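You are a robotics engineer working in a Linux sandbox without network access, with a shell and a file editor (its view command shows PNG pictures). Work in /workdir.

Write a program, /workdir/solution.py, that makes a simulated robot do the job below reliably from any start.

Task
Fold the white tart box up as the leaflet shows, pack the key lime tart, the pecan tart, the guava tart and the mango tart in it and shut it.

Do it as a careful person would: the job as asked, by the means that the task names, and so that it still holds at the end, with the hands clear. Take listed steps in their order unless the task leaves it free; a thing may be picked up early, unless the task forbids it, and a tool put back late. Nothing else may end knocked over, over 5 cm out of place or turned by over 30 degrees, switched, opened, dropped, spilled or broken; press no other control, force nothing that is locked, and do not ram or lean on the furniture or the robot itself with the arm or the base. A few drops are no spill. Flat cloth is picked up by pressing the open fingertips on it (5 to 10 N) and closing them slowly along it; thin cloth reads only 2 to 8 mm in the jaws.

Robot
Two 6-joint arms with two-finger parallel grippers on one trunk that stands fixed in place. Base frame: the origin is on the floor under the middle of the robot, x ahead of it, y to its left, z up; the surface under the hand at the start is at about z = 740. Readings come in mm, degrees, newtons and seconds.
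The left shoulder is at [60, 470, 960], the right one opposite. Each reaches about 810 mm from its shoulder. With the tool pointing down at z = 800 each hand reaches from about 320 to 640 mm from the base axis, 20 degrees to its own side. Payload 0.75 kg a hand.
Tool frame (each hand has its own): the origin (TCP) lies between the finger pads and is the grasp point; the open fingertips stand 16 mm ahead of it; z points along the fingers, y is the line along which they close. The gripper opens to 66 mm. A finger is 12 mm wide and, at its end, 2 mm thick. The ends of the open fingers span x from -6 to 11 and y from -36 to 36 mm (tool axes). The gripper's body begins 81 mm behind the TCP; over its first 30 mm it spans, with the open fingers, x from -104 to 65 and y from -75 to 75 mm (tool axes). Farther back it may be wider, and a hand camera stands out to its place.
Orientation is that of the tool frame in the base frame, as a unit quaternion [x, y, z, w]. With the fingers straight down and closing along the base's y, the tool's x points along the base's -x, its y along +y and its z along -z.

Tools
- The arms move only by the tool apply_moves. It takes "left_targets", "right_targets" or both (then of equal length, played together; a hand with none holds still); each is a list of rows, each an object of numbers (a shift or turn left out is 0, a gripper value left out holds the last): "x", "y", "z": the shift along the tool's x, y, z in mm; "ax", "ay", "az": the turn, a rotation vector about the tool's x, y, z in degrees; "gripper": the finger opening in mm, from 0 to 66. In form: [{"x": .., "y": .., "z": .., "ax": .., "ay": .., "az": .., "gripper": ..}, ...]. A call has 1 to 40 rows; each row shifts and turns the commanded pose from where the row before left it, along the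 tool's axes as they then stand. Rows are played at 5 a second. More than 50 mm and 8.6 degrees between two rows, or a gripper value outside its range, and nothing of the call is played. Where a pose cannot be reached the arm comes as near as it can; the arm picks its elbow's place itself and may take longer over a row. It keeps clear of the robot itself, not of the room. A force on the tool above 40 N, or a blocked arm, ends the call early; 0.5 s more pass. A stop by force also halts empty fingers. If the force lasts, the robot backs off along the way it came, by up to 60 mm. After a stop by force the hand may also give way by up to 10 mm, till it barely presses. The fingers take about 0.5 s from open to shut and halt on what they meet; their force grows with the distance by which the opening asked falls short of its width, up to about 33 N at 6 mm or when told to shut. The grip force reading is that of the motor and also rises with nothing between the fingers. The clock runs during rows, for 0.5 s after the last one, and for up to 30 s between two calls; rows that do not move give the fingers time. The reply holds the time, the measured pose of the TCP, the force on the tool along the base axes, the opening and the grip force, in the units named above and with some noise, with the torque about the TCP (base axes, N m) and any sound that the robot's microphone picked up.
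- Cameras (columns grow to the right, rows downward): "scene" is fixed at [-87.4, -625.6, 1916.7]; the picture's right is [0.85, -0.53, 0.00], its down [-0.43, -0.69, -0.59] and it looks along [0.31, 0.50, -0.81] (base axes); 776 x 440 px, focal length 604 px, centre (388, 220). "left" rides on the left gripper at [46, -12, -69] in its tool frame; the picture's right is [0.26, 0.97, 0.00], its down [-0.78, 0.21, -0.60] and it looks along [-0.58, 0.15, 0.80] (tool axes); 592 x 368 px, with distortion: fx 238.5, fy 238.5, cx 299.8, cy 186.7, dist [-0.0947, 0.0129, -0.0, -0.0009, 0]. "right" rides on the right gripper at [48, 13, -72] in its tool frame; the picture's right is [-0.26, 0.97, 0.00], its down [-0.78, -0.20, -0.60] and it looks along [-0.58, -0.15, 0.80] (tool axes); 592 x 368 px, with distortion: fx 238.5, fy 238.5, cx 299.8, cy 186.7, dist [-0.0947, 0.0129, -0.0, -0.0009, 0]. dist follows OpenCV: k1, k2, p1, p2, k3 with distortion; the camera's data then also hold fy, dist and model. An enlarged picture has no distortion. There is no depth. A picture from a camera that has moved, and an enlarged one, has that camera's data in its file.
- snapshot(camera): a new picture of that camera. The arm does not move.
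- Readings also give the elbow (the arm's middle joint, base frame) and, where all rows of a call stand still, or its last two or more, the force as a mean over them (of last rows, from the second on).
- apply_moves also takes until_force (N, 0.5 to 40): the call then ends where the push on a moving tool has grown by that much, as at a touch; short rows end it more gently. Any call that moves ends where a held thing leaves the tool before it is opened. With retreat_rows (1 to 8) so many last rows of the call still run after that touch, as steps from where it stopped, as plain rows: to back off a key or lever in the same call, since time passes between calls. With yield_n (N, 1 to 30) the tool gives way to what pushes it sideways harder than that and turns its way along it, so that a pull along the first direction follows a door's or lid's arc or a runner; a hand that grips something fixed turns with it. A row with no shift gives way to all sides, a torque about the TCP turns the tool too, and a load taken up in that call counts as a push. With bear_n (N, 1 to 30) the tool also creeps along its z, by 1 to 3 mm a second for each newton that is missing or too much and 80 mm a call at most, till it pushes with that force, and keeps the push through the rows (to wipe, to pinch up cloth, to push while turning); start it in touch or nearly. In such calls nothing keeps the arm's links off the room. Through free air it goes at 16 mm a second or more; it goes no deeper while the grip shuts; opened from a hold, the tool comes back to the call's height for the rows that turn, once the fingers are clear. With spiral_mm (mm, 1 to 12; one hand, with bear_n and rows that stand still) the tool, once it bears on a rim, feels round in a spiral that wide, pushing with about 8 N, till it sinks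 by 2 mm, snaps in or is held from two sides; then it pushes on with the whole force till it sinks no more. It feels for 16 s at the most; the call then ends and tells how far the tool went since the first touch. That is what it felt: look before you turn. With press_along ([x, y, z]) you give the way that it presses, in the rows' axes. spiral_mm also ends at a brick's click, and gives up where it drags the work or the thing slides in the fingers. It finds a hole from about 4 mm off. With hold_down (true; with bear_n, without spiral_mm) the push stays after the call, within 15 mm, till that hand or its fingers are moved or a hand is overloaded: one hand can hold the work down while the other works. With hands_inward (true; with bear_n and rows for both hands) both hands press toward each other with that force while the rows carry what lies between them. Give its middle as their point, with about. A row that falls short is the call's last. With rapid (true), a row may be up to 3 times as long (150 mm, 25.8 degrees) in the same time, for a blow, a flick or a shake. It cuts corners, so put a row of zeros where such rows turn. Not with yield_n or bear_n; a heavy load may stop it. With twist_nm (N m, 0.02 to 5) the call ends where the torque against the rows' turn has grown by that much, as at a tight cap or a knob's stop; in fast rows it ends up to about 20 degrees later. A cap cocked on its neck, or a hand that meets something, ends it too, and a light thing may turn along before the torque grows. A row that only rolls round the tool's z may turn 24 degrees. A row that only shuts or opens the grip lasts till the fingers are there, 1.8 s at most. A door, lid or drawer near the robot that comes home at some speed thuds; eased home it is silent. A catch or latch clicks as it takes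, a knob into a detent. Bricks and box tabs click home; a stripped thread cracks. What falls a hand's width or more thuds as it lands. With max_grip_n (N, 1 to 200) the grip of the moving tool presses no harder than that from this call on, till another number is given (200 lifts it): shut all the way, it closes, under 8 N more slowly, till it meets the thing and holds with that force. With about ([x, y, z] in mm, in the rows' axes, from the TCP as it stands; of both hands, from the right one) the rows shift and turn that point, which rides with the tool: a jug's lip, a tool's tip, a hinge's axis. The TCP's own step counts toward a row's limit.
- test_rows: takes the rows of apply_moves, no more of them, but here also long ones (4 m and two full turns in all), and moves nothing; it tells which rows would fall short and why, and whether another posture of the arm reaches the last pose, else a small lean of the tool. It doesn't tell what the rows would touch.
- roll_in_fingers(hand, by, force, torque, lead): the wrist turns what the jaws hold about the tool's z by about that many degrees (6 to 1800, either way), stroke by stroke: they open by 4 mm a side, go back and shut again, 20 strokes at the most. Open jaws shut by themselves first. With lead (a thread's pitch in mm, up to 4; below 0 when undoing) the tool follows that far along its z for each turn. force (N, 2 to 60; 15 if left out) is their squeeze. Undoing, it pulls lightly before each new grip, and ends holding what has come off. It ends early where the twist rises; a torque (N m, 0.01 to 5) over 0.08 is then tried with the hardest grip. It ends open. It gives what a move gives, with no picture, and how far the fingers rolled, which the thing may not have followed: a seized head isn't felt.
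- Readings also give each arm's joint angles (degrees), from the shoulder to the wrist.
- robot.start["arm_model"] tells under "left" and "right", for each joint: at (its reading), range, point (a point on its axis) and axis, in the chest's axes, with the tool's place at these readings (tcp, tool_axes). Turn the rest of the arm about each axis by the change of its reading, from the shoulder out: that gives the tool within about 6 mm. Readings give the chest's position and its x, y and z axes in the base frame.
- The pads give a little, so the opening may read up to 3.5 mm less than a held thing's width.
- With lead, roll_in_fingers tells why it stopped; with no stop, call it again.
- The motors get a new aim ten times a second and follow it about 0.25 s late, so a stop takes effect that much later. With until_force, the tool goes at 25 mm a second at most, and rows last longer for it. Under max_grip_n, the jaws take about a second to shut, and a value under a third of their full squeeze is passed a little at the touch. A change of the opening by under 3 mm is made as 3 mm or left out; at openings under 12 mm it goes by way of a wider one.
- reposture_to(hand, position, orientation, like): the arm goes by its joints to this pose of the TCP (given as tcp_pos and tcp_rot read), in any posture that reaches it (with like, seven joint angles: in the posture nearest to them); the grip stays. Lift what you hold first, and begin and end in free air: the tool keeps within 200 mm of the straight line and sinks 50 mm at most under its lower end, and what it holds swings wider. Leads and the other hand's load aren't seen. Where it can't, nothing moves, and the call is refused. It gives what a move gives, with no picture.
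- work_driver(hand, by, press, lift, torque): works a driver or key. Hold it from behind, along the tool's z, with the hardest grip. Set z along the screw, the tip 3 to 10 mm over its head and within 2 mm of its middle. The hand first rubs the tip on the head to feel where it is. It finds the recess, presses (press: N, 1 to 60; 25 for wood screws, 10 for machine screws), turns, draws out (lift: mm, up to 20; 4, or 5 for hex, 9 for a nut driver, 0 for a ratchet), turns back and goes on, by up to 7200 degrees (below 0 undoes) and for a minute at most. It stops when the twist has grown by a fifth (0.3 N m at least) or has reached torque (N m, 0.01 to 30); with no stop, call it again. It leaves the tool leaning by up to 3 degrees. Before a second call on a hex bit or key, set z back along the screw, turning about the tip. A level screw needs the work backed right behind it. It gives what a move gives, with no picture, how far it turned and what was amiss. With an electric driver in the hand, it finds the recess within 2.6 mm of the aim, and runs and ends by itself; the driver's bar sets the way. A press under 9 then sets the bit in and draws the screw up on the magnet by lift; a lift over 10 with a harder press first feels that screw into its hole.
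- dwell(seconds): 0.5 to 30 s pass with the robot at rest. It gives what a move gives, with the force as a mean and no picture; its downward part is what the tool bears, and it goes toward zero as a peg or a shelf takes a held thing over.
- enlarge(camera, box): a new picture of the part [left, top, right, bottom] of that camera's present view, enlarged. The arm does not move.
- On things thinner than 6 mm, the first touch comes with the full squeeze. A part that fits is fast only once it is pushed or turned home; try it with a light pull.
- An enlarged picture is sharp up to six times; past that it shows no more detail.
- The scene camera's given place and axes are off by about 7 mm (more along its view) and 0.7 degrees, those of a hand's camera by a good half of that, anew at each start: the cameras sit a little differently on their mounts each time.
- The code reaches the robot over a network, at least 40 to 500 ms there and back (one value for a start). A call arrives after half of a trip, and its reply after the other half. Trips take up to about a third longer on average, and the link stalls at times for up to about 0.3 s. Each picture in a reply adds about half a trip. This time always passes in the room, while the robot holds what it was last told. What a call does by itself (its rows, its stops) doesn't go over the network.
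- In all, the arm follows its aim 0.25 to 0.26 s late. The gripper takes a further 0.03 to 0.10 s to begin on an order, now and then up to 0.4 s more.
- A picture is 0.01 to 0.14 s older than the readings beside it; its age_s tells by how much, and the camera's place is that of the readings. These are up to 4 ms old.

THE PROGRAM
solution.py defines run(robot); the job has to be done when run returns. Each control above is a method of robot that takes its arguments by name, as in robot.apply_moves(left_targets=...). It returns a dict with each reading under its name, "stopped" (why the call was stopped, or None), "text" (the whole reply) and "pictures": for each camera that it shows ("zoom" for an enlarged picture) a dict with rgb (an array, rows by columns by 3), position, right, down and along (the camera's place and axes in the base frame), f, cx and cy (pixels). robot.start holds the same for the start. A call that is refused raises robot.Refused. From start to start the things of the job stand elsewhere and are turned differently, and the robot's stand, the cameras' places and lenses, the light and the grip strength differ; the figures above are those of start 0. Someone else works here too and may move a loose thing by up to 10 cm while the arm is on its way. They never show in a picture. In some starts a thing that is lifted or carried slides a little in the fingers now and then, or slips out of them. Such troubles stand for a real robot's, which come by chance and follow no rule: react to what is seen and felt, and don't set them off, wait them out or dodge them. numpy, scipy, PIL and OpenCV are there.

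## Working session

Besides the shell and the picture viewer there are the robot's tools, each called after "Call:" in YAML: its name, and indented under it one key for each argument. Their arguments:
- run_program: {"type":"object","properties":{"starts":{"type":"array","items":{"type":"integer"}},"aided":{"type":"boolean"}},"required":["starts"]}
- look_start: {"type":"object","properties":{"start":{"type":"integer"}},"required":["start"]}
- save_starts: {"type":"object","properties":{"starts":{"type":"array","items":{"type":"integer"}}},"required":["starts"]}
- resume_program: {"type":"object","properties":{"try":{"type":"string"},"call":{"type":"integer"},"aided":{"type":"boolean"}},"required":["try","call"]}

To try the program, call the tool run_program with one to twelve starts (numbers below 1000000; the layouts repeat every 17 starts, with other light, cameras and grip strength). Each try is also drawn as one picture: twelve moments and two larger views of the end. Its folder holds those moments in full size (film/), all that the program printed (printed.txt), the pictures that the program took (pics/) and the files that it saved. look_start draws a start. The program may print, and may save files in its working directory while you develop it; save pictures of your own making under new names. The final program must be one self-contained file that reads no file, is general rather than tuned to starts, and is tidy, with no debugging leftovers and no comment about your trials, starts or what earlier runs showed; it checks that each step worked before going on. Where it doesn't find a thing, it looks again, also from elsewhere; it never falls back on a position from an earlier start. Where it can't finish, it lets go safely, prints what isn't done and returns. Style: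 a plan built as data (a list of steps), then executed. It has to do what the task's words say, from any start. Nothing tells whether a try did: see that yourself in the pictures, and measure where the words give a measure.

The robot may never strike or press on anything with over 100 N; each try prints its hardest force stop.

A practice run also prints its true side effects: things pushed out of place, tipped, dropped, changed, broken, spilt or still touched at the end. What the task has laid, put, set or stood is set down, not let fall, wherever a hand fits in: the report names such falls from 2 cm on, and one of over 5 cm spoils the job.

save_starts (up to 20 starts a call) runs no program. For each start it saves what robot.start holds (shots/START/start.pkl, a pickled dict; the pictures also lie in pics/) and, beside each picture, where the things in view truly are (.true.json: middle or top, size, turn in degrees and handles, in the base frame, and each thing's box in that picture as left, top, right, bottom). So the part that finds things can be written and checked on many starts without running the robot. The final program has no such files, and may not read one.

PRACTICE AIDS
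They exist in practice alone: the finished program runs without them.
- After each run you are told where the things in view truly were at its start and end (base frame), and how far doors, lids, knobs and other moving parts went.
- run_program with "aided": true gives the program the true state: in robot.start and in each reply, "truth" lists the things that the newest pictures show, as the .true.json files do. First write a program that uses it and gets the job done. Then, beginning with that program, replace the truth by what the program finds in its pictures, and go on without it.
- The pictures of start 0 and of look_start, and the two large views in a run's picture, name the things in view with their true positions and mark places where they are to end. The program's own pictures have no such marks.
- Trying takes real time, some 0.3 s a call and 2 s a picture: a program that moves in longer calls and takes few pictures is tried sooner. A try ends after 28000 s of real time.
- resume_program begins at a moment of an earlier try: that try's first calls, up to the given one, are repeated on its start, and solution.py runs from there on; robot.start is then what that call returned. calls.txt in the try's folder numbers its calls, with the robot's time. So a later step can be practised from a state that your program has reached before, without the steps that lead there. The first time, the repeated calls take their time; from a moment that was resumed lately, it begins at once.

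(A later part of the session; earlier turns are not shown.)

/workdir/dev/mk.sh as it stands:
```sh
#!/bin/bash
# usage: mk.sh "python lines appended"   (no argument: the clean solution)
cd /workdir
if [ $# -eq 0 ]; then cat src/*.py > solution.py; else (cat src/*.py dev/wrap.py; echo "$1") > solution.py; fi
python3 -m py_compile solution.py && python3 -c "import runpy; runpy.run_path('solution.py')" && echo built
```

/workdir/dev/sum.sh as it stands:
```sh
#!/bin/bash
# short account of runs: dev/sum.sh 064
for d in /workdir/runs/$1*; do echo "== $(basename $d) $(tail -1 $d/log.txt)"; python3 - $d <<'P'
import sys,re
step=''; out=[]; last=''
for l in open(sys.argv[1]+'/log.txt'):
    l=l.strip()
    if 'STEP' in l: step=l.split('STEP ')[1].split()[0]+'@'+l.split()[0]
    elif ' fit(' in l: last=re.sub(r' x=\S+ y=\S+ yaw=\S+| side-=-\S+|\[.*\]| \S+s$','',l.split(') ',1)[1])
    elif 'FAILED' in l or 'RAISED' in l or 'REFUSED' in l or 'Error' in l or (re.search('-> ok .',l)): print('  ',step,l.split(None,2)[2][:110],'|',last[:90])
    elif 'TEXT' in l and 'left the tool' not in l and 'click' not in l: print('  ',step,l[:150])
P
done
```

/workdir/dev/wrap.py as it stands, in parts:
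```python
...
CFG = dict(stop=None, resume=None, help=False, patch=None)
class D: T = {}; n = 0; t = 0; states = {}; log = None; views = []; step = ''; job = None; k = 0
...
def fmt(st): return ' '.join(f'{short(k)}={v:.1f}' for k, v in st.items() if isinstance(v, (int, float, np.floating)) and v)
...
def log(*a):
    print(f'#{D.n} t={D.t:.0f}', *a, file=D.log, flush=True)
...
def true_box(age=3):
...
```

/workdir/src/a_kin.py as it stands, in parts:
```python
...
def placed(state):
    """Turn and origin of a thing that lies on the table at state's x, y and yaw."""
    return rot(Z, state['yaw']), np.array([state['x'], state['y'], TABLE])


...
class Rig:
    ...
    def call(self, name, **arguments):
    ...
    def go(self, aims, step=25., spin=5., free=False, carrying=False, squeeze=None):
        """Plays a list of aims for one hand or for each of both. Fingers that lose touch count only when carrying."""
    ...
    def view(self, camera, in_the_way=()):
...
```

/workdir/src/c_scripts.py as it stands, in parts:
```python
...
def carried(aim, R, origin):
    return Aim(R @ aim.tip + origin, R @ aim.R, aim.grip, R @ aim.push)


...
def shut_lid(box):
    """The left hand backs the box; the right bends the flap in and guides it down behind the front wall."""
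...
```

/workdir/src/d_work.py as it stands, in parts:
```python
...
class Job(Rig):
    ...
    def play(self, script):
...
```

```bash
cd /workdir; sed -n '/STEP 28/,$p' runs/072_start14/log.txt | cut -c1-250 | head -50; echo; dev/sum.sh 073; sed -n '/STEP 28/,$p' runs/073_start7/log.txt | cut -c1-250 | head -50
```

```text
#531 t=1319 STEP 28 shut the lid
#532 t=1325    go R [  52.5 -395.2  300.1] e=[0.  0.7 0.1] w=65.8 | x=352 y=21 yaw=-10
#533 t=1330    go R [  4.4 -78.3  97.2] e=[ 1.4 -0.6 -0.4] w=0.0 | x=352 y=21 yaw=-10
#534 t=1330   refine box right 0.63/57 [348.6  20.5  -9.9] moved [1.8 1.4 0. ] err side-=-3.4 x=-3.2 y=-0.7 yaw=-0.3
#535 t=1332    go R [  3.8 -79.1  68.5] e=[ 0.8 -1.4 -0. ] w=0.0 | x=352 y=21 yaw=-10
#536 t=1334    go R [  2.9 -77.   54.6] e=[-0.1  0.8 -3. ] w=0.0 | x=352 y=21 yaw=-10
#537 t=1340    go L [  2.2 344.4 126. ] e=[-0.8 -0.5 -0.5] w=0.0 | x=352 y=21 yaw=-10
#538 t=1342    go L [  3.7 205.1  57.2] e=[ 0.7 -0.2 -2. ] w=0.0 | x=352 y=21 yaw=-10
#539 t=1349    go L [ 4.8 -2.8 99.5] e=[1.8 2.7 0.8] w=0.0 | back=90 lid=61 x=352 y=21 yaw=-10
#541 t=1357    go R [ 10.7 -75.5 147.3] e=[ 7.7 -6.4 12.6] w=50.5 | back=90 lid=54 flap=28 x=347 y=-47 yaw=-10
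#542 t=1358 TEXT ['stopped in row 4 (right hand): the force on the tool passed its limit at 40 N (the readings are from after the stop); the commanded pose is now the measured one']
#543 t=1361    go R [ 36.6 -90.  169.9] e=[-0.8 -1.8 -5.7] w=66.1 | rim=86 back=84 lid=52 flap=-6 x=365 y=-71 yaw=10
#544 t=1364    go L [ -6.3 177.3 299.7] e=[ 0.2 -1.6 -2.5] w=65.5 | rim=86 x=367 y=-68 yaw=10
#546 t=1364   fit(44) 0.23/50 x=326.1 y=54.9 yaw=-5.0 lid=12.1 ['14/0.16'] err rim=+4.4 inner=-3.7 back=+30.0 lid=-39.5 flap=+55.6 ear-+=+3.8 x=-40.6 y=+122.8 yaw=-14.9 4.4s
#546 t=1364   fit(150) 0.24/93 x=336.8 y=75.3 yaw=9.2 lid=-2.2 ['11/0.09'] err rim=+4.1 inner=-4.0 lid=-53.8 flap=+60.1 side+=+5.4 side-=-7.3 ear-+=+3.8 x=-29.9 y=+143.2 yaw=-0.7 4.8s
#547 t=1377    go R [ 94.  -67.9 208.3] e=[ 0.2 -0.9 -2.6] w=65.8 | rim=83 inner=97 x=404 y=-81 yaw=19
#548 t=1380    go L [-83.9 129.8 361.9] e=[-1.2 -0.7 -0.6] w=65.5 | rim=83 inner=97 x=408 y=-80 yaw=18
#550 t=1380   fit(44) 0.18/60 x=355.0 y=50.8 yaw=-0.2 lid=96.2 ['25/0.16'] err rim=+7.5 inner=-6.7 back=+45.8 side-=-2.7 ear-+=+3.9 x=-53.9 y=+130.4 yaw=-18.4 4.3s
#550 t=1380   fit(150) 0.19/42 x=187.7 y=-11.7 yaw=27.7 lid=56.9 ['16/0.39'] err rim=+7.4 inner=-6.7 back=-34.0 ear++=+3.8 side-=-3.4 ear-+=+3.9 x=+138.8 y=+67.9 yaw=+9.5 4.7s
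#551 t=1394    go R [-28.6 -84.7 277.5] e=[-0.2 -0.1  0.1] w=65.8 | rim=82 inner=97 back=35 ear-+=86 x=380 y=-65 yaw=28
#552 t=1399    go L [ 23.  201.6 389.2] e=[-0.8  0.6  0.2] w=65.5 | rim=82 inner=97 back=35 ear-+=86 x=380 y=-69 yaw=28
#554 t=1399   fit(44) 0.22/49 x=303.3 y=-25.3 yaw=-1.5 lid=5.6 ['27/0.23'] err rim=+7.5 inner=-6.7 back=+59.2 ear++=+2.9 side-=-2.6 ear-+=+4.3 x=-76.8 y=+44.0 yaw=-30.1 4.5s
#554 t=1399   fit(150) 0.27/51 x=159.2 y=-118.3 yaw=-48.2 lid=-2.8 ['46/0.28'] err rim=+7.5 inner=-6.7 back=+4.3 ear++=+2.8 side-=-3.2 ear-+=+4.4 x=+139.0 y=-49.0 yaw=-76.8 4.8s
#554 t=1399 RAISED the box cannot be made out
#554 t=1399 STEP 28 shut the lid
#555 t=1413    go R [  1.3 -76.1 100.7] e=[-1.7  1.6  3.1] w=0.0 | rim=83 inner=97 back=28 lid=26 x=440 y=-124 yaw=22
#556 t=1413   refine box right 0.02/2 [346.4  19.7  -9.7] moved [-0.4  0.6  0.2] err rim=+7.4 inner=-6.7 back=+10.9 lid=-27.5 ear++=+2.9 ear-+=+3.6 x=-45.5 y=+103.1 yaw=-49.8
#557 t=1416    go R [ 37.8 -86.5 176. ] e=[0.4 1.7 0.4] w=65.5 | rim=83 inner=97 back=28 lid=26 x=439 y=-122 yaw=23
#558 t=1419    go L [-34.9 198.1 299.6] e=[ 0.5 -0.1  0.5] w=65.5 | rim=83 inner=97 back=28 lid=26 x=439 y=-122 yaw=23
#560 t=1419   fit(44) 0.14/36 x=311.2 y=-25.5 yaw=-7.9 [] err rim=+7.4 inner=-6.7 back=+9.6 lid=-29.2 ear++=+2.9 side-=-3.4 ear-+=+2.7 x=-128.2 y=+96.3 yaw=-31.0 0.5s
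#560 t=1419   fit(150) 0.37/97 x=433.1 y=-114.5 yaw=23.9 [] err rim=+7.4 inner=-6.7 back=+10.8 lid=-29.2 ear++=+3.0 side-=-4.0 x=-6.3 y=+7.3 yaw=+0.8 1.2s
#561 t=1424    go R [ 94.3 -67.1 210.2] e=[ 0.5 -0.2 -0.6] w=65.5 | rim=83 inner=97 lid=26 x=439 y=-121 yaw=23
#562 t=1427    go L [-97.4 160.9 359.8] e=[-0.3 -0.1  0.6] w=65.5 | rim=83 inner=97 lid=26 x=439 y=-121 yaw=23
#564 t=1427   fit(44) 0.06/28 x=368.9 y=4.4 yaw=-1.3 [] err rim=+7.4 inner=-6.7 lid=-27.4 ear++=+2.9 x=-70.1 y=+125.1 yaw=-24.5 0.5s
#564 t=1427   fit(150) 0.38/139 x=440.7 y=-111.2 yaw=26.8 [] err rim=+7.3 inner=-6.8 lid=-26.4 side-=-2.8 x=+1.7 y=+9.6 yaw=+3.7 1.0s
#565 t=1433    go R [-27.4 -85.2 279.1] e=[ 0.9 -0.6  1.6] w=65.5 | rim=83 inner=97 back=28 lid=26 flap=1 x=440 y=-124 yaw=22
#566 t=1437    go L [ 24.6 201.1 388.2] e=[ 0.8  0.1 -0.8] w=65.5 | rim=83 inner=97 lid=26 flap=1 x=438 y=-120 yaw=24
#568 t=1437   fit(44) 0.07/34 x=308.5 y=-26.3 yaw=-14.4 [] err rim=+7.4 inner=-6.7 back=+11.0 lid=-27.2 flap=+53.6 side-=-2.8 ear-+=+3.7 x=-130.8 y=+95.5 yaw=-37.5 0.5s
#568 t=1437   fit(150) 0.34/164 x=424.9 y=-92.1 yaw=24.2 [] err rim=+7.4 inner=-6.7 back=+11.3 lid=-29.1 flap=+54.9 wing+=-3.9 ear-+=+3.6 x=-14.5 y=+29.7 yaw=+1.1 1.0s
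#568 t=1437 RAISED the box cannot be made out
#568 t=1437 STEP 28 shut the lid
#569 t=1444    go R [  3.2 -77.5  98. ] e=[0.2 0.2 0.5] w=0.0 | rim=83 inner=97 back=28 lid=26 x=440 y=-124 yaw=22
#570 t=1446    go R [  3.4 -78.   69.7] e=[ 0.4 -0.3  1.2] w=0.0 | rim=83 inner=97 back=28 lid=26 x=440 y=-124 yaw=22
#571 t=1448    go R [  1.6 -80.5  47.7] e=[-1.4 -2.8 -9.8] w=0.0 | rim=83 inner=97 back=28 lid=26 x=440 y=-124 yaw=22
#572 t=1455    go L [  2.5 343.1 125.8] e=[-0.5 -1.8 -0.7] w=0.0 | rim=83 inner=97 back=28 lid=26 x=439 y=-124 yaw=23
#573 t=1457    go L [  3.6 205.   59.9] e=[ 0.6 -0.3  0.8] w=0.0 | inner=97 back=28 lid=26 flap=1 x=439 y=-124 yaw=23
#574 t=1464    go L [  5.2  -4.4 101.7] e=[2.2 1.2 2.9] w=0.0 | back=28 lid=67 flap=9 side-=91 x=439 y=-125 yaw=22
#576 t=1471    go R [  2.3 -70.1 132.9] e=[-0.7 -1.  -1.9] w=50.5 | rim=83 back=26 lid=67 flap=10 side-=91 x=439 y=-125 yaw=23
#577 t=1474    go R [  2.6 -60.4 107.3] e=[-0.4 -0.3 -0.3] w=45.5 | rim=83 back=26 lid=68 flap=10 side-=91 x=439 y=-125 yaw=23
#578 t=1476    go L [  3.3 100.9  42.2] e=[0.3 0.9 0.2] w=0.0 | rim=83 lid=36 flap=6 side-=91 x=439 y=-125 yaw=23

== 073_start7 #550 t=1181 END 31
#502 t=1070 STEP 28 shut the lid
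#503 t=1076    go R [  48.4 -396.9  299.9] e=[-3.2  1.9 -0.1] w=65.9 | x=349 y=20 yaw=-11
#504 t=1080    go R [  5.2 -80.3  96.2] e=[ 2.2 -2.6 -1.3] w=0.0 | side-=90 x=349 y=20 yaw=-11
#505 t=1080   refine box right 0.64/69 [353.8  22.4 -10.5] moved [0.7 1.  0.2] err lid=-2.8 side-=-4.1 ear-+=+2.8 x=+4.5 y=+2.2 yaw=+0.3
#506 t=1082    go R [  3.5 -78.5  67.9] e=[ 0.5 -0.8 -0.6] w=0.0 | side-=90 x=349 y=20 yaw=-11
#507 t=1084    go R [  2.1 -76.8  54.9] e=[-0.9  0.9 -2.7] w=0.0 | side-=90 x=349 y=20 yaw=-11
#508 t=1089    go L [  2.6 345.8 124. ] e=[-0.4  0.2 -0.9] w=0.0 | side-=90 x=349 y=20 yaw=-11
#509 t=1091    go L [  2.5 206.   58.5] e=[-0.5  0.7 -0.4] w=0.0 | x=349 y=21 yaw=-11
#510 t=1097    go L [  6.5  -2.1 100.3] e=[3.5 3.4 1.5] w=0.0 | back=90 lid=60 x=349 y=21 yaw=-11
#512 t=1104    go R [  5.1 -70.1 133.2] e=[ 2.1 -1.  -1.5] w=49.6 | back=90 lid=61 x=349 y=20 yaw=-11
#513 t=1106    go R [  2.6 -60.1 107.1] e=[-0.4  0.1 -0.6] w=44.8 | back=89 lid=67 flap=66 x=350 y=20 yaw=-11
#514 t=1109    go L [  2.3 101.8  45. ] e=[-0.7  1.8  3. ] w=0.0 | back=89 lid=67 flap=66 x=350 y=20 yaw=-11
#515 t=1110    go L [ 3.8 86.2 41.1] e=[ 0.8  1.2 -0.9] w=0.0 | back=89 lid=68 flap=65 x=350 y=20 yaw=-11
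#516 t=1114    go L [ 3.9 83.3 40.9] e=[ 0.9 -1.7 -1.1] w=0.0 R [  2.4 -53.7  68.3] e=[-0.6  2.   2.6] w=34.9 | back=87 lid=84 flap=92 x=349 y=21 yaw=-11
#517 t=1116    go L [ 3.6 82.4 39.7] e=[ 0.6 -2.6 -2.3] w=0.0 R [  2.7 -77.9  70. ] e=[-0.3  1.7  2.3] w=65.9 | back=87 lid=85 flap=92 x=348 y=14 yaw=-11
#518 t=1117    go R [  2.4 -79.8  57.1] e=[-0.6  0.5  0.5] w=65.9 | back=88 lid=91 flap=88 x=348 y=14 yaw=-11
#520 t=1123    go L [  2.9 128.4  47.7] e=[-0.1 -1.6 -2.3] w=0.0 R [  3.1 -80.   96.3] e=[0.1 0.3 1.7] w=65.9 | back=88 lid=92 flap=88 x=348 y=14 yaw=-11
#521 t=1126    go L [  3.8 300.4 110.8] e=[0.8 0.4 0.8] w=0.0 R [  -0.2 -150.   169.7] e=[-0.2 -0.  -0.3] w=65.9 | lid=92 flap=88 x=348 y=14 yaw=-11
#522 t=1128    go R [ 37.6 -88.2 172.6] e=[-0.9 -0.5 -3. ] w=65.9 | lid=92 flap=88 x=349 y=14 yaw=-11
#523 t=1131    go L [-11.4 178.8 303.2] e=[-2.7  0.6  0.5] w=65.9 | lid=92 flap=88 x=349 y=14 yaw=-11
#525 t=1131   fit(44) 0.93/229 x=351.9 y=15.0 yaw=-10.6 lid=90.3 ['131/0.99'] err inner=+3.3 x=+3.4 y=+1.3 yaw=+0.2 6.6s
#525 t=1131   -> ok 
#525 t=1131 STEP 29 put the tin back
#526 t=1140    go L [-87.3 352.4 299. ] e=[ 1.3 -2.3 -1. ] w=65.9 | x=349 y=14 yaw=-11
#527 t=1142    go R [ 106.4 -242.2  132.5] e=[ 1.6  0.1 -1.5] w=65.9 | x=349 y=14 yaw=-11
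#528 t=1142   refine tin right 0.93/51 [ 403.4 -202.7   -0. ] moved [-2.8 -1.9 -0. ] ([398.0, -204.0], 90.0)
#529 t=1146    go R [  -2.8 -104.2   76.9] e=[-2.8  1.2  0.4] w=65.9 | x=348 y=14 yaw=-11
#530 t=1146   refine box right 0.84/93 [350.5  17.2 -10.7] moved [-1.4  2.1 -0.1] err inner=+3.3 side-=+2.6 x=+2.2 y=+3.5 yaw=-0.0
#531 t=1148    go R [ -1.5 -97.5  23.1] e=[-1.5  1.9  1.6] w=65.9 | x=348 y=14 yaw=-11
#532 t=1151    go R [  0.1 -58.3  22.9] e=[ 0.1 -0.9 -0.6] w=65.9 | x=356 y=53 yaw=-11
#533 t=1152    go R [  0.6 -78.4  82. ] e=[ 0.6 -1.   0.5] w=65.9 | x=356 y=53 yaw=-11
#534 t=1154    go R [ 16.6 -67.9 202.9] e=[-0.3 -1.1 -1.1] w=65.9 | x=356 y=53 yaw=-11
#535 t=1156    go L [ -9.1 180.1 301.8] e=[-0.7  1.9 -0.9] w=65.9 | x=356 y=53 yaw=-11
#537 t=1156   fit(44) 0.93/195 x=359.2 y=54.5 yaw=-11.2 [] err inner=+3.3 x=+3.3 y=+1.0 yaw=-0.1 0.6s
#538 t=1164    go R [ 112.6 -324.8   73.8] e=[-0.2  0.8 -1.2] w=25.9 | x=356 y=54 yaw=-11
#539 t=1164   refine tin right 0.97/30 [ 403.4 -202.6   -0.1] moved [-0.   0.2 -0.1] ([398.0, -204.0], 90.0)
#540 t=1165    go R [ 113.1 -326.3   30.1] e=[ 0.5 -0.9  2.1] w=25.9 | x=356 y=54 yaw=-11
#541 t=1166    go R [ 111.8 -325.    28.2] e=[-0.8  0.5  0.2] w=25.9 | x=356 y=54 yaw=-11
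#542 t=1168    go R [ 111.1 -324.5    2.4] e=[-1.4  0.9 -1.6] w=25.8 | x=356 y=54 yaw=-11
#543 t=1170    go R [ 111.3 -324.     2.4] e=[-1.3  1.4 -1.6] w=2.6 | x=356 y=54 yaw=-11
#544 t=1173    go R [ 111.  -269.3    2.4] e=[ 1.6 -0.2 -1.6] w=2.6 | x=356 y=53 yaw=-11
#545 t=1174    go R [ 110.2 -268.     2.2] e=[ 0.8  1.  -1.8] w=21.4 | x=356 y=53 yaw=-11
#546 t=1175    go R [ 107.6 -268.5   68.8] e=[-1.7  0.6 -1.2] w=26.4 | x=356 y=53 yaw=-11
#547 t=1177    go L [-88.8 312.  299.5] e=[ 3.3 -1.5 -0.5] w=65.9 | x=356 y=53 yaw=-11
#548 t=1178    go R [  93.7 -227.5  133.7] e=[-0.2  2.2 -0.3] w=65.9 | x=356 y=53 yaw=-11
#549 t=1178   refine tin right 0.93/55 [ 405.6 -141.     5.2] moved [-2.7  0.5  2.1] ([401.0, -143.0], 95.0)
#549 t=1178   -> ok 
#549 t=1178 STEP 30 take the hands away
#550 t=1181    go R [  53.7 -432.1  301.2] e=[-2.3 -0.2  1.2] w=65.9 | x=356 y=54 yaw=-11
#550 t=1181   -> ok 
```

View /workdir/runs/072_start14/film.png

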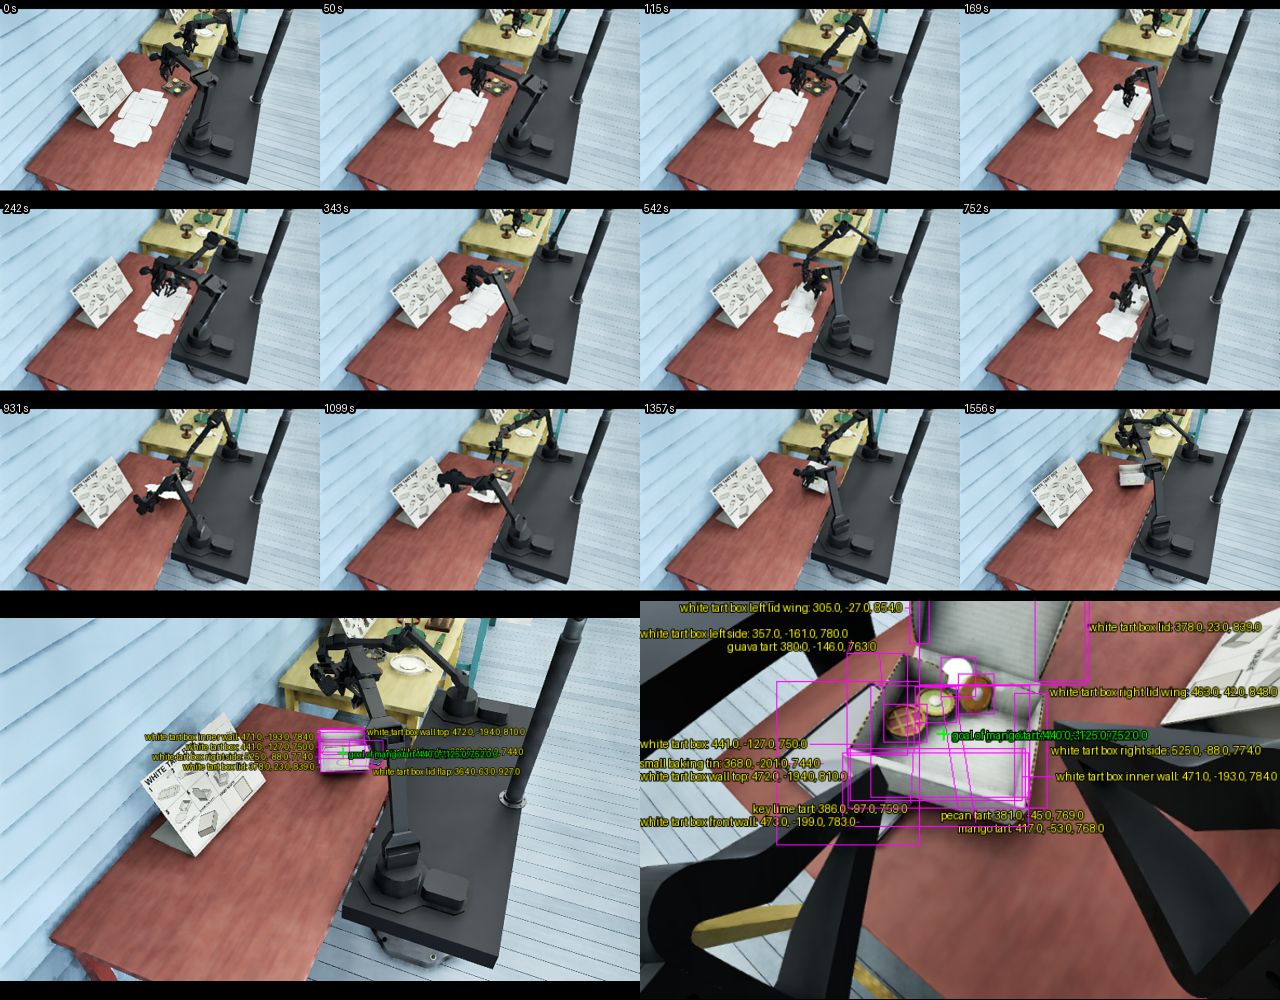

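```bash
cd /workdir; grep -n "STEP 2[3-8]\| fit(" runs/072_start14/log.txt | cut -c1-200 | head -20; ls runs/072_start14/pics | tail -60 | tr '\n' ' '; ls runs/072_start14/film; sed -n '536,546p' runs/072_start14/calls.txt | cut -c1-300; grep -n "flap=" runs/073_start7/log.txt | grep fit | cut -c1-160
```

```text
24:#419 t=1103   fit(44) 0.86/352 x=346.0 y=18.2 yaw=-9.6 wing+=95.4 ['39/1.00'] err lid=-3.2 flap=+5.2 side-=-3.7 x=-4.8 y=-2.2 yaw=-0.2 0.5s
42:#436 t=1147   fit(44) 0.81/334 x=346.0 y=17.9 yaw=-9.9 wing-=90.4 ['22/0.63'] err lid=-2.5 flap=+4.9 x=-4.7 y=-2.4 yaw=-0.6 0.5s
44:#436 t=1147 STEP 23 fold the flap in
60:#454 t=1182   fit(44) 0.74/294 x=346.8 y=19.0 yaw=-10.0 flap=54.6 ['39/0.56'] err x=-5.3 y=-2.0 yaw=-0.2 0.5s
62:#454 t=1182 STEP 24 pack the key lime tart
82:#472 t=1214 STEP 25 pack the pecan tart
105:#493 t=1250 STEP 26 pack the guava tart
125:#511 t=1284 STEP 27 pack the mango tart
147:#531 t=1319 STEP 28 shut the lid
160:#546 t=1364   fit(44) 0.23/50 x=326.1 y=54.9 yaw=-5.0 lid=12.1 ['14/0.16'] err rim=+4.4 inner=-3.7 back=+30.0 lid=-39.5 flap=+55.6 ear-+=+3.8 x=-40.6 y=+122.8 yaw=-14.9 4.4s
161:#546 t=1364   fit(150) 0.24/93 x=336.8 y=75.3 yaw=9.2 lid=-2.2 ['11/0.09'] err rim=+4.1 inner=-4.0 lid=-53.8 flap=+60.1 side+=+5.4 side-=-7.3 ear-+=+3.8 x=-29.9 y=+143.2 yaw=-0.7 4.8s
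164:#550 t=1380   fit(44) 0.18/60 x=355.0 y=50.8 yaw=-0.2 lid=96.2 ['25/0.16'] err rim=+7.5 inner=-6.7 back=+45.8 side-=-2.7 ear-+=+3.9 x=-53.9 y=+130.4 yaw=-18.4 4.3s
165:#550 t=1380   fit(150) 0.19/42 x=187.7 y=-11.7 yaw=27.7 lid=56.9 ['16/0.39'] err rim=+7.4 inner=-6.7 back=-34.0 ear++=+3.8 side-=-3.4 ear-+=+3.9 x=+138.8 y=+67.9 yaw=+9.5 4.7s
168:#554 t=1399   fit(44) 0.22/49 x=303.3 y=-25.3 yaw=-1.5 lid=5.6 ['27/0.23'] err rim=+7.5 inner=-6.7 back=+59.2 ear++=+2.9 side-=-2.6 ear-+=+4.3 x=-76.8 y=+44.0 yaw=-30.1 4.5s
169:#554 t=1399   fit(150) 0.27/51 x=159.2 y=-118.3 yaw=-48.2 lid=-2.8 ['46/0.28'] err rim=+7.5 inner=-6.7 back=+4.3 ear++=+2.8 side-=-3.2 ear-+=+4.4 x=+139.0 y=-49.0 yaw=-76.8 4.8s
171:#554 t=1399 STEP 28 shut the lid
176:#560 t=1419   fit(44) 0.14/36 x=311.2 y=-25.5 yaw=-7.9 [] err rim=+7.4 inner=-6.7 back=+9.6 lid=-29.2 ear++=+2.9 side-=-3.4 ear-+=+2.7 x=-128.2 y=+96.3 yaw=-31.0 0.5s
177:#560 t=1419   fit(150) 0.37/97 x=433.1 y=-114.5 yaw=23.9 [] err rim=+7.4 inner=-6.7 back=+10.8 lid=-29.2 ear++=+3.0 side-=-4.0 x=-6.3 y=+7.3 yaw=+0.8 1.2s
180:#564 t=1427   fit(44) 0.06/28 x=368.9 y=4.4 yaw=-1.3 [] err rim=+7.4 inner=-6.7 lid=-27.4 ear++=+2.9 x=-70.1 y=+125.1 yaw=-24.5 0.5s
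181:#564 t=1427   fit(150) 0.38/139 x=440.7 y=-111.2 yaw=26.8 [] err rim=+7.3 inner=-6.8 lid=-26.4 side-=-2.8 x=+1.7 y=+9.6 yaw=+3.7 1.0s
551_right.json 551_right.png 553_right.json 553_right.png 560_right.json 560_right.png 567_right.json 567_right.png 570_right.json 570_right.png 572_right.json 572_right.png 581_right.json 581_right.png 588_right.json 588_right.png 591_right.json 591_right.png 603_right.json 603_right.png 604_left.json 604_left.png 607_right.json 607_right.png 608_left.json 608_left.png 611_right.json 611_right.png 612_left.json 612_left.png 614_right.json 614_right.png 617_right.json 617_right.png 618_left.json 618_left.png 621_right.json 621_right.png 622_left.json 622_left.png 626_right.json 626_right.png 627_left.json 627_left.png 647_right.json 647_right.png 648_left.json 648_left.png 652_right.json 652_right.png 653_left.json 653_left.png 656_right.json 656_right.png 657_left.json 657_left.png 660_right.json 660_right.png 661_left.json 661_left.png 00_0s.png
01_50s.png
02_115s.png
03_169s.png
04_242s.png
05_343s.png
06_542s.png
07_752s.png
08_931s.png
09_1099s.png
10_1357s.png
11_1556s.png
536 1334.2 s apply_moves
537 1339.9 s apply_moves
538 1342.3 s apply_moves
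539 1348.8 s apply_moves
540 1352.7 s dwell
541 1356.6 s apply_moves
542 1358.2 s apply_moves
543 1361.0 s apply_moves
544 1364.2 s apply_moves
545 1364.5 s snapshot
546 1365.2 s snapshot
18:#377 t=862   fit(44) 0.81/348 x=324.9 y=62.7 yaw=-10.1 wing+=91.3 ['57/1.00'] err lid=-4.7 flap=+6.3 side-=-3.7 x=+3.2 y=+0.3 yaw=-0.0 0.8s
32:#389 t=886   fit(44) 0.84/340 x=352.1 y=20.6 yaw=-10.4 [] err back=+2.6 flap=+6.3 side-=-3.5 x=+3.8 y=+1.4 yaw=+0.1 0.7s
48:#406 t=930   fit(44) 0.71/319 x=351.4 y=19.0 yaw=-10.7 wing-=93.9 ['21/0.57'] err lid=-3.7 flap=+6.0 x=+2.9 y=+0.2 yaw=+0.0 0.7s
66:#424 t=959   fit(44) 0.68/289 x=353.2 y=21.4 yaw=-10.7 flap=54.0 ['35/0.56'] err lid=-2.8 side-=-4.1 x=+3.7 y=+1.4 yaw=+0.2 0.8s
```

```bash
cd /workdir; python3 -c "
import cv2
a=cv2.imread('runs/072_start14/film/10_1357s.png'); print(a.shape)
h,w=a.shape[:2]
c=a[int(h*.15):int(h*.6),int(w*.42):int(w*.72)]
cv2.imwrite('/tmp/a.png',cv2.resize(c,None,fx=4,fy=4,interpolation=cv2.INTER_CUBIC))"
```

```text
(400, 640, 3)
```

View /tmp/a.png

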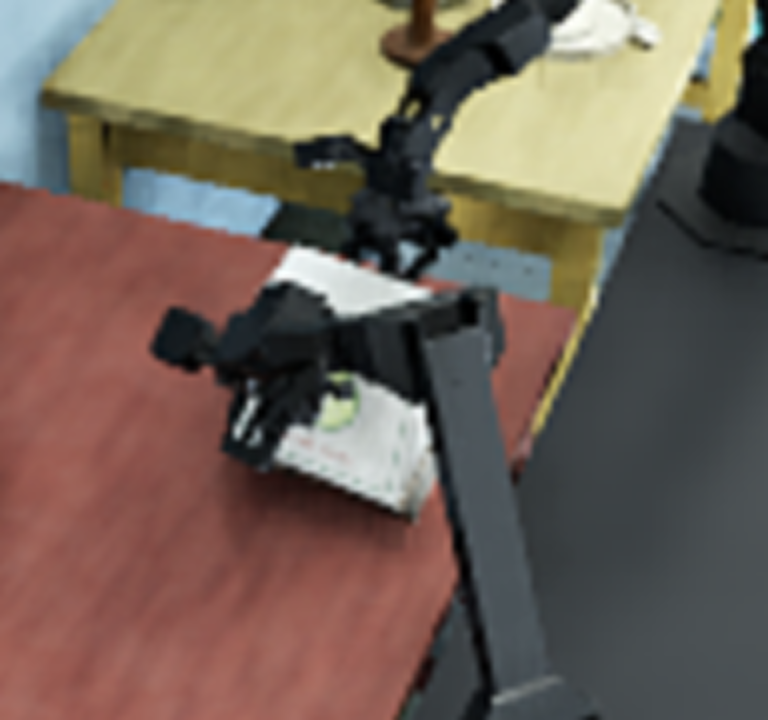

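```bash
cd /workdir; cat > /tmp/p1.py <<'E'
def patch(job):
    script = shut_lid(job.box); out = []
    class Snap: pass
    R, o = placed(job.box)
    k = next(i for i, p in enumerate(script) if isinstance(p, Wait))
    job.play(script[:k + 1])
    def snap():
        job.call('enlarge', camera='scene', box=[330, 90, 560, 260]); job.view('right'); job.view('left'); log('TRUE', fmt(true_box(2)), [(k, t['centre']) for k, t in D.T.items() if k in ('front wall', 'back wall', 'lid flap') and t['n'] >= D.n - 2])
    snap()
    for aim in script[k + 1].aims['right']:
        job.go({'right': [carried(aim, R, o)]}, free=True); snap()
CFG.update(resume=('072_start14', 531), patch=patch)
E
dev/mk.sh "$(cat /tmp/p1.py)"
```

```text
built
```

Call:
resume_program:
  try: "072_start14"
  call: 531
  aided: true

```text
start 14: the program ran to its end; ended at 1372 s after 32 calls; force stops 0; side effects: tb sheet was pushed out of place; tart box roll is still touched; tart box lid is still touched; tart box flap is still touched; picture: runs/074_start14/film.png
truly, at the start (base frame, mm): white tart box middle [502.0, 264.0, 741.0], turned 3.0 degrees; key lime tart middle [340.0, 20.0, 754.0], turned -111.0 degrees; white tart box inside top [502.0, 266.0, 743.0], turned 3.0 degrees; pecan tart middle [310.0, -57.0, 754.0], turned -86.0 degrees; guava tart middle [416.0, -10.0, 754.0], turned -61.0 degrees; mango tart middle [387.0, -86.0, 754.0], turned -36.0 degrees; small baking tin middle [363.0, -33.0, 744.0], turned -111.0 degrees; white tart box left side middle [384.0, 257.0, 741.0], turned to 0.0 degrees (shut 90.0, open 0.0); white tart box left back ear middle [378.0, 365.0, 741.0], turned to 0.0 degrees (shut 90.0, open 0.0); white tart box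 left front ear middle [391.0, 150.0, 741.0], turned to -0.0 degrees (shut 90.0, open 0.0); white tart box back wall middle [496.0, 372.0, 741.0], turned to -0.0 degrees (shut 90.0, open 0.0); white tart box front wall middle [509.0, 156.0, 741.0], turned to -0.0 degrees (shut 90.0, open 0.0); white tart box left lid wing middle [383.0, 472.0, 741.0], turned to 0.0 degrees (shut 90.0, open 0.0); white tart box wall top middle [510.0, 126.0, 741.0], turned to -0.0 degrees (shut 90.0, open 0.0); white tart box inner wall middle [512.0, 97.0, 741.0], turned to -0.0 degrees (shut 90.0, open 0.0); white tart box lid middle [490.0, 475.0, 741.0], turned to 0.0 degrees (shut 90.0, open 0.0)
truly, at the end (base frame, mm): white tart box middle [349.0, -42.0, 785.0], turned -10.0 degrees; key lime tart middle [327.0, 12.0, 767.0], turned -92.0 degrees; white tart box inside top [349.0, -40.0, 785.0], turned -10.0 degrees; pecan tart middle [395.0, 0.0, 767.0], turned -62.0 degrees; guava tart middle [319.0, -29.0, 794.0], turned -38.0 degrees; mango tart middle [388.0, -42.0, 794.0], turned -14.0 degrees; white tart box lid middle [358.0, 12.0, 850.0], turned to 65.0 degrees (shut 90.0, open 0.0); white tart box wall top middle [342.0, -79.0, 871.0], turned to 90.3 degrees (shut 90.0, open 0.0); white tart box lid flap middle [351.0, -30.0, 936.0], turned to -32.7 degrees (shut 90.0, open 0.0); white tart box inner wall middle [340.0, -90.0, 847.0], turned to 88.9 degrees (shut 90.0, open 0.0); white tart box front wall middle [339.0, -96.0, 851.0], turned to 90.6 degrees (shut 90.0, open 0.0); white tart box back wall middle [363.0, 40.0, 764.0], turned to 90.5 degrees (shut 90.0, open 0.0); white tart box right lid wing middle [438.0, -21.0, 842.0], turned to 96.3 degrees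 (shut 90.0, open 0.0); white tart box left lid wing middle [269.0, 8.0, 842.0], turned to 90.4 degrees (shut 90.0, open 0.0); white tart box right back ear middle [424.0, 26.0, 765.0], turned to 90.0 degrees (shut 90.0, open 0.0); white tart box left back ear middle [302.0, 48.0, 765.0], turned to 90.0 degrees (shut 90.0, open 0.0)
truly, parts that move: white tart box left side turns from 90 (shut) to 0 (open) degrees: 0 at the start, 0 to 90 on the way, 90 at the end; white tart box left back ear turns from 90 (shut) to 0 (open) degrees: 0 at the start, 0 to 90.1 on the way, 90 at the end; white tart box left front ear turns from 90 (shut) to 0 (open) degrees: -0 at the start, -0 to -0 on the way, -0 at the end; white tart box back wall turns from 90 (shut) to 0 (open) degrees: -0 at the start, -0 to 90.5 on the way, 90.5 at the end; white tart box front wall turns from 90 (shut) to 0 (open) degrees: -0 at the start, -0 to 90.6 on the way, 90.6 at the end; white tart box left lid wing turns from 90 (shut) to 0 (open) degrees: 0 at the start, 0 to 159.8 on the way, 90.4 at the end; white tart box wall top turns from 90 (shut) to 0 (open) degrees: -0 at the start, -0 to 90.3 on the way, 90.3 at the end; white tart box inner wall turns from 90 (shut) to 0 (open) degrees: -0 at the start, -0 to 89.4 on the way, 88.9 at the end
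ended at step 28, call 563, 1370s, real 71s, cpu 2s
```

```bash
cd /workdir; cut -c1-330 runs/074_start14/log.txt; ls runs/074_start14/pics | tr '\n' ' '; python3 - <<'E'
import cv2,glob,numpy as np
fs=sorted(glob.glob('/workdir/runs/074_start14/pics/*right.png'))[-6:]
fl=sorted(glob.glob('/workdir/runs/074_start14/pics/*left.png'))[-6:]
ims=[np.hstack([cv2.imread(a),cv2.imread(b)]) for a,b in zip(fs,fl)]
cv2.imwrite('/tmp/a.png',np.vstack([ims[i] for i in (0,2,3,4)]))
E
```

```text
#532 t=1325    go R [  52.6 -395.2  300.2] e=[0.1 0.8 0.2] w=65.8 | x=352 y=21 yaw=-10
#533 t=1330    go R [  4.2 -78.6  97.8] e=[ 1.2 -0.8  0.2] w=0.0 | x=352 y=21 yaw=-10
#534 t=1330   refine box right 0.61/56 [348.4  20.3 -10. ] moved [ 1.6  1.2 -0. ] err side-=-3.4 x=-3.4 y=-0.9 yaw=-0.4
#535 t=1332    go R [  2.9 -78.4  68.7] e=[-0.1 -0.7  0.2] w=0.0 | x=352 y=21 yaw=-10
#536 t=1334    go R [  3.3 -77.   54.5] e=[ 0.3  0.7 -3.1] w=0.0 | x=352 y=21 yaw=-10
#537 t=1340    go L [  1.8 344.2 126.4] e=[-1.2 -0.7 -0.1] w=0.0 | x=352 y=21 yaw=-10
#538 t=1342    go L [  3.4 206.3  57.5] e=[ 0.4  1.  -1.6] w=0.0 | x=352 y=21 yaw=-10
#539 t=1349    go L [ 4.8 -2.8 98.9] e=[1.8 2.7 0.1] w=0.0 | back=90 lid=62 x=352 y=21 yaw=-10
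#543 t=1353 TRUE front=90.2 rim=89.8 inner=89.4 back=90.5 lid=62.4 flap=53.2 side+=90.0 ear++=90.0 wing+=96.3 wing-=90.4 x=351.9 y=21.1 yaw=-9.6 [('back wall', [365.0, 100.0, 768.0]), ('front wall', [338.0, -61.0, 768.0]), ('lid flap', [339.0, -54.0, 855.0])]
#544 t=1356    go R [  3.3 -77.4  53.9] e=[ 0.3  0.3 -3.6] w=0.0 | back=90 lid=62 x=352 y=21 yaw=-10
#547 t=1356 TRUE front=89.7 rim=89.8 inner=89.4 back=90.5 lid=62.5 flap=53.2 side+=90.0 ear++=90.0 wing+=96.3 wing-=90.4 x=351.9 y=21.1 yaw=-9.6 [('back wall', [365.0, 100.0, 768.0]), ('front wall', [338.0, -61.0, 768.0]), ('lid flap', [339.0, -54.0, 854.0])]
#548 t=1360    go R [ -0.1 -82.8  62.7] e=[-0.1 -0.8  0.7] w=0.0 | back=90 lid=64 x=347 y=14 yaw=-10
#551 t=1360 TRUE front=89.5 rim=89.8 inner=89.4 back=90.5 lid=64.6 flap=53.2 side+=90.0 ear++=90.0 wing+=96.3 wing-=90.4 x=346.6 y=13.1 yaw=-9.6 [('back wall', [360.0, 93.0, 768.0]), ('front wall', [333.0, -68.0, 778.0]), ('lid flap', [335.0, -58.0, 858.0])]
#552 t=1363    go R [  -1.3 -139.    74.7] e=[-1.3  1.  -0.3] w=0.0 | back=79 lid=55 x=335 y=-46 yaw=-9
#555 t=1363 TRUE front=89.5 rim=89.8 inner=89.4 back=78.9 lid=54.4 flap=53.0 ear++=89.0 wing+=96.3 ear-+=89.0 wing-=90.4 x=335.3 y=-47.8 yaw=-9.3 [('back wall', [350.0, 39.0, 767.0]), ('front wall', [323.0, -126.0, 790.0]), ('lid flap', [333.0, -62.0, 917.0])]
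#556 t=1367    go R [   0.5 -140.3  136.2] e=[ 0.5 -0.3  1.2] w=49.9 | back=72 lid=45 x=329 y=-93 yaw=-9
#559 t=1367 TRUE front=89.5 rim=90.3 inner=89.0 back=72.1 lid=45.1 flap=52.9 ear++=88.6 wing+=96.3 ear-+=88.6 wing-=90.4 x=329.3 y=-94.3 yaw=-9.6 [('back wall', [344.0, -6.0, 760.0]), ('front wall', [319.0, -155.0, 841.0]), ('lid flap', [344.0, -3.0, 945.0])]
#560 t=1370    go R [ 11.2 -75.3 151.1] e=[ 8.2 -6.2 16.4] w=49.6 | back=90 lid=53 flap=41 x=347 y=-50 yaw=-11
#563 t=1370 TRUE front=90.6 rim=90.3 inner=88.9 back=90.5 lid=65.0 flap=-32.4 ear++=90.0 wing+=96.3 ear-+=90.0 wing-=90.4 x=349.3 y=-40.3 yaw=-10.0 [('back wall', [363.0, 40.0, 764.0]), ('front wall', [339.0, -96.0, 851.0]), ('lid flap', [351.0, -30.0, 936.0])]
#563 t=1370 END 28
590_right.json 590_right.png 593_right.json 593_right.png 600_zoom.json 600_zoom.png 601_right.json 601_right.png 602_left.json 602_left.png 604_zoom.json 604_zoom.png 605_right.json 605_right.png 606_left.json 606_left.png 608_zoom.json 608_zoom.png 609_right.json 609_right.png 610_left.json 610_left.png 612_zoom.json 612_zoom.png 613_right.json 613_right.png 614_left.json 614_left.png 616_zoom.json 616_zoom.png 617_right.json 617_right.png 618_left.json 618_left.png 620_zoom.json 620_zoom.png 621_right.json 621_right.png 622_left.json 622_left.png 
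```

View /tmp/a.png

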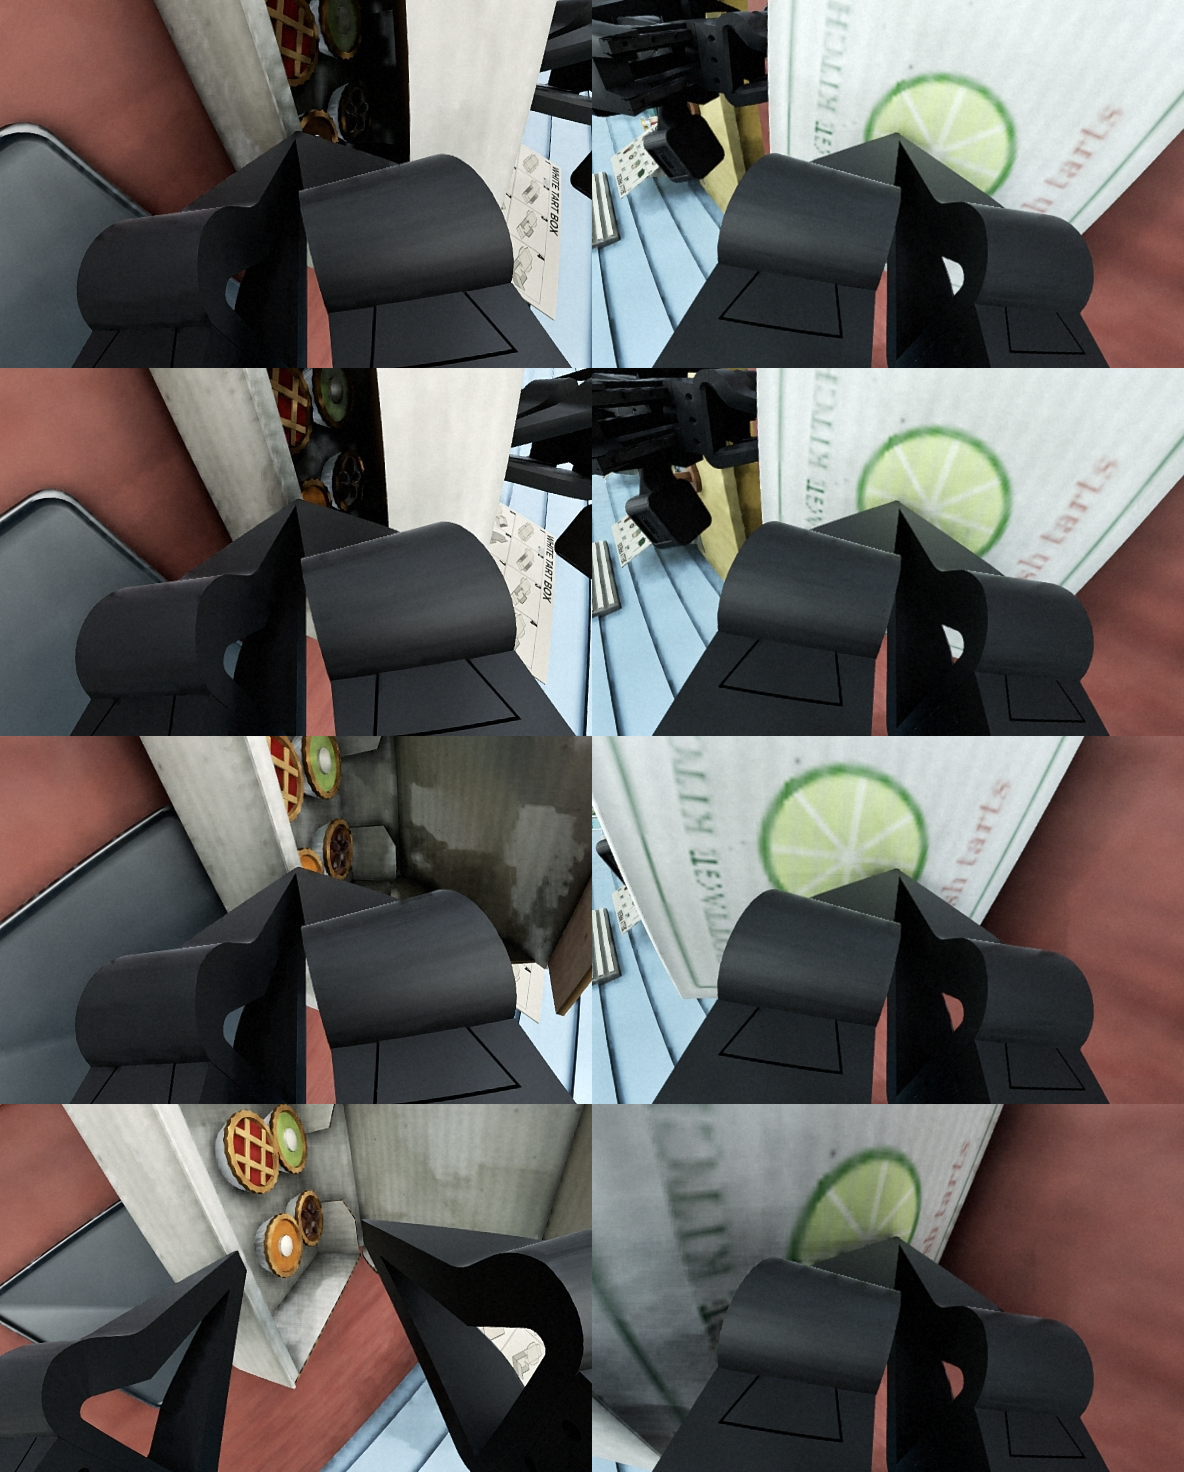

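```bash
cd /workdir; python3 - <<'E'
import cv2,glob,numpy as np
ims=[]
for n,(x,y) in (('593',(297,131)),('601',(297,131)),('613',(297,131)),('617',(240,155)),('621',(240,155))):
    a=cv2.imread(f'/workdir/runs/074_start14/pics/{n}_right.png')[y-50:y+50,x-50:x+50]
    ims.append(cv2.resize((255*(a/255.)**.6).astype(np.uint8),None,fx=4,fy=4,interpolation=cv2.INTER_CUBIC))
cv2.imwrite('/tmp/a.png',np.hstack(ims[1:]))
E
```

```text
(no output)
```

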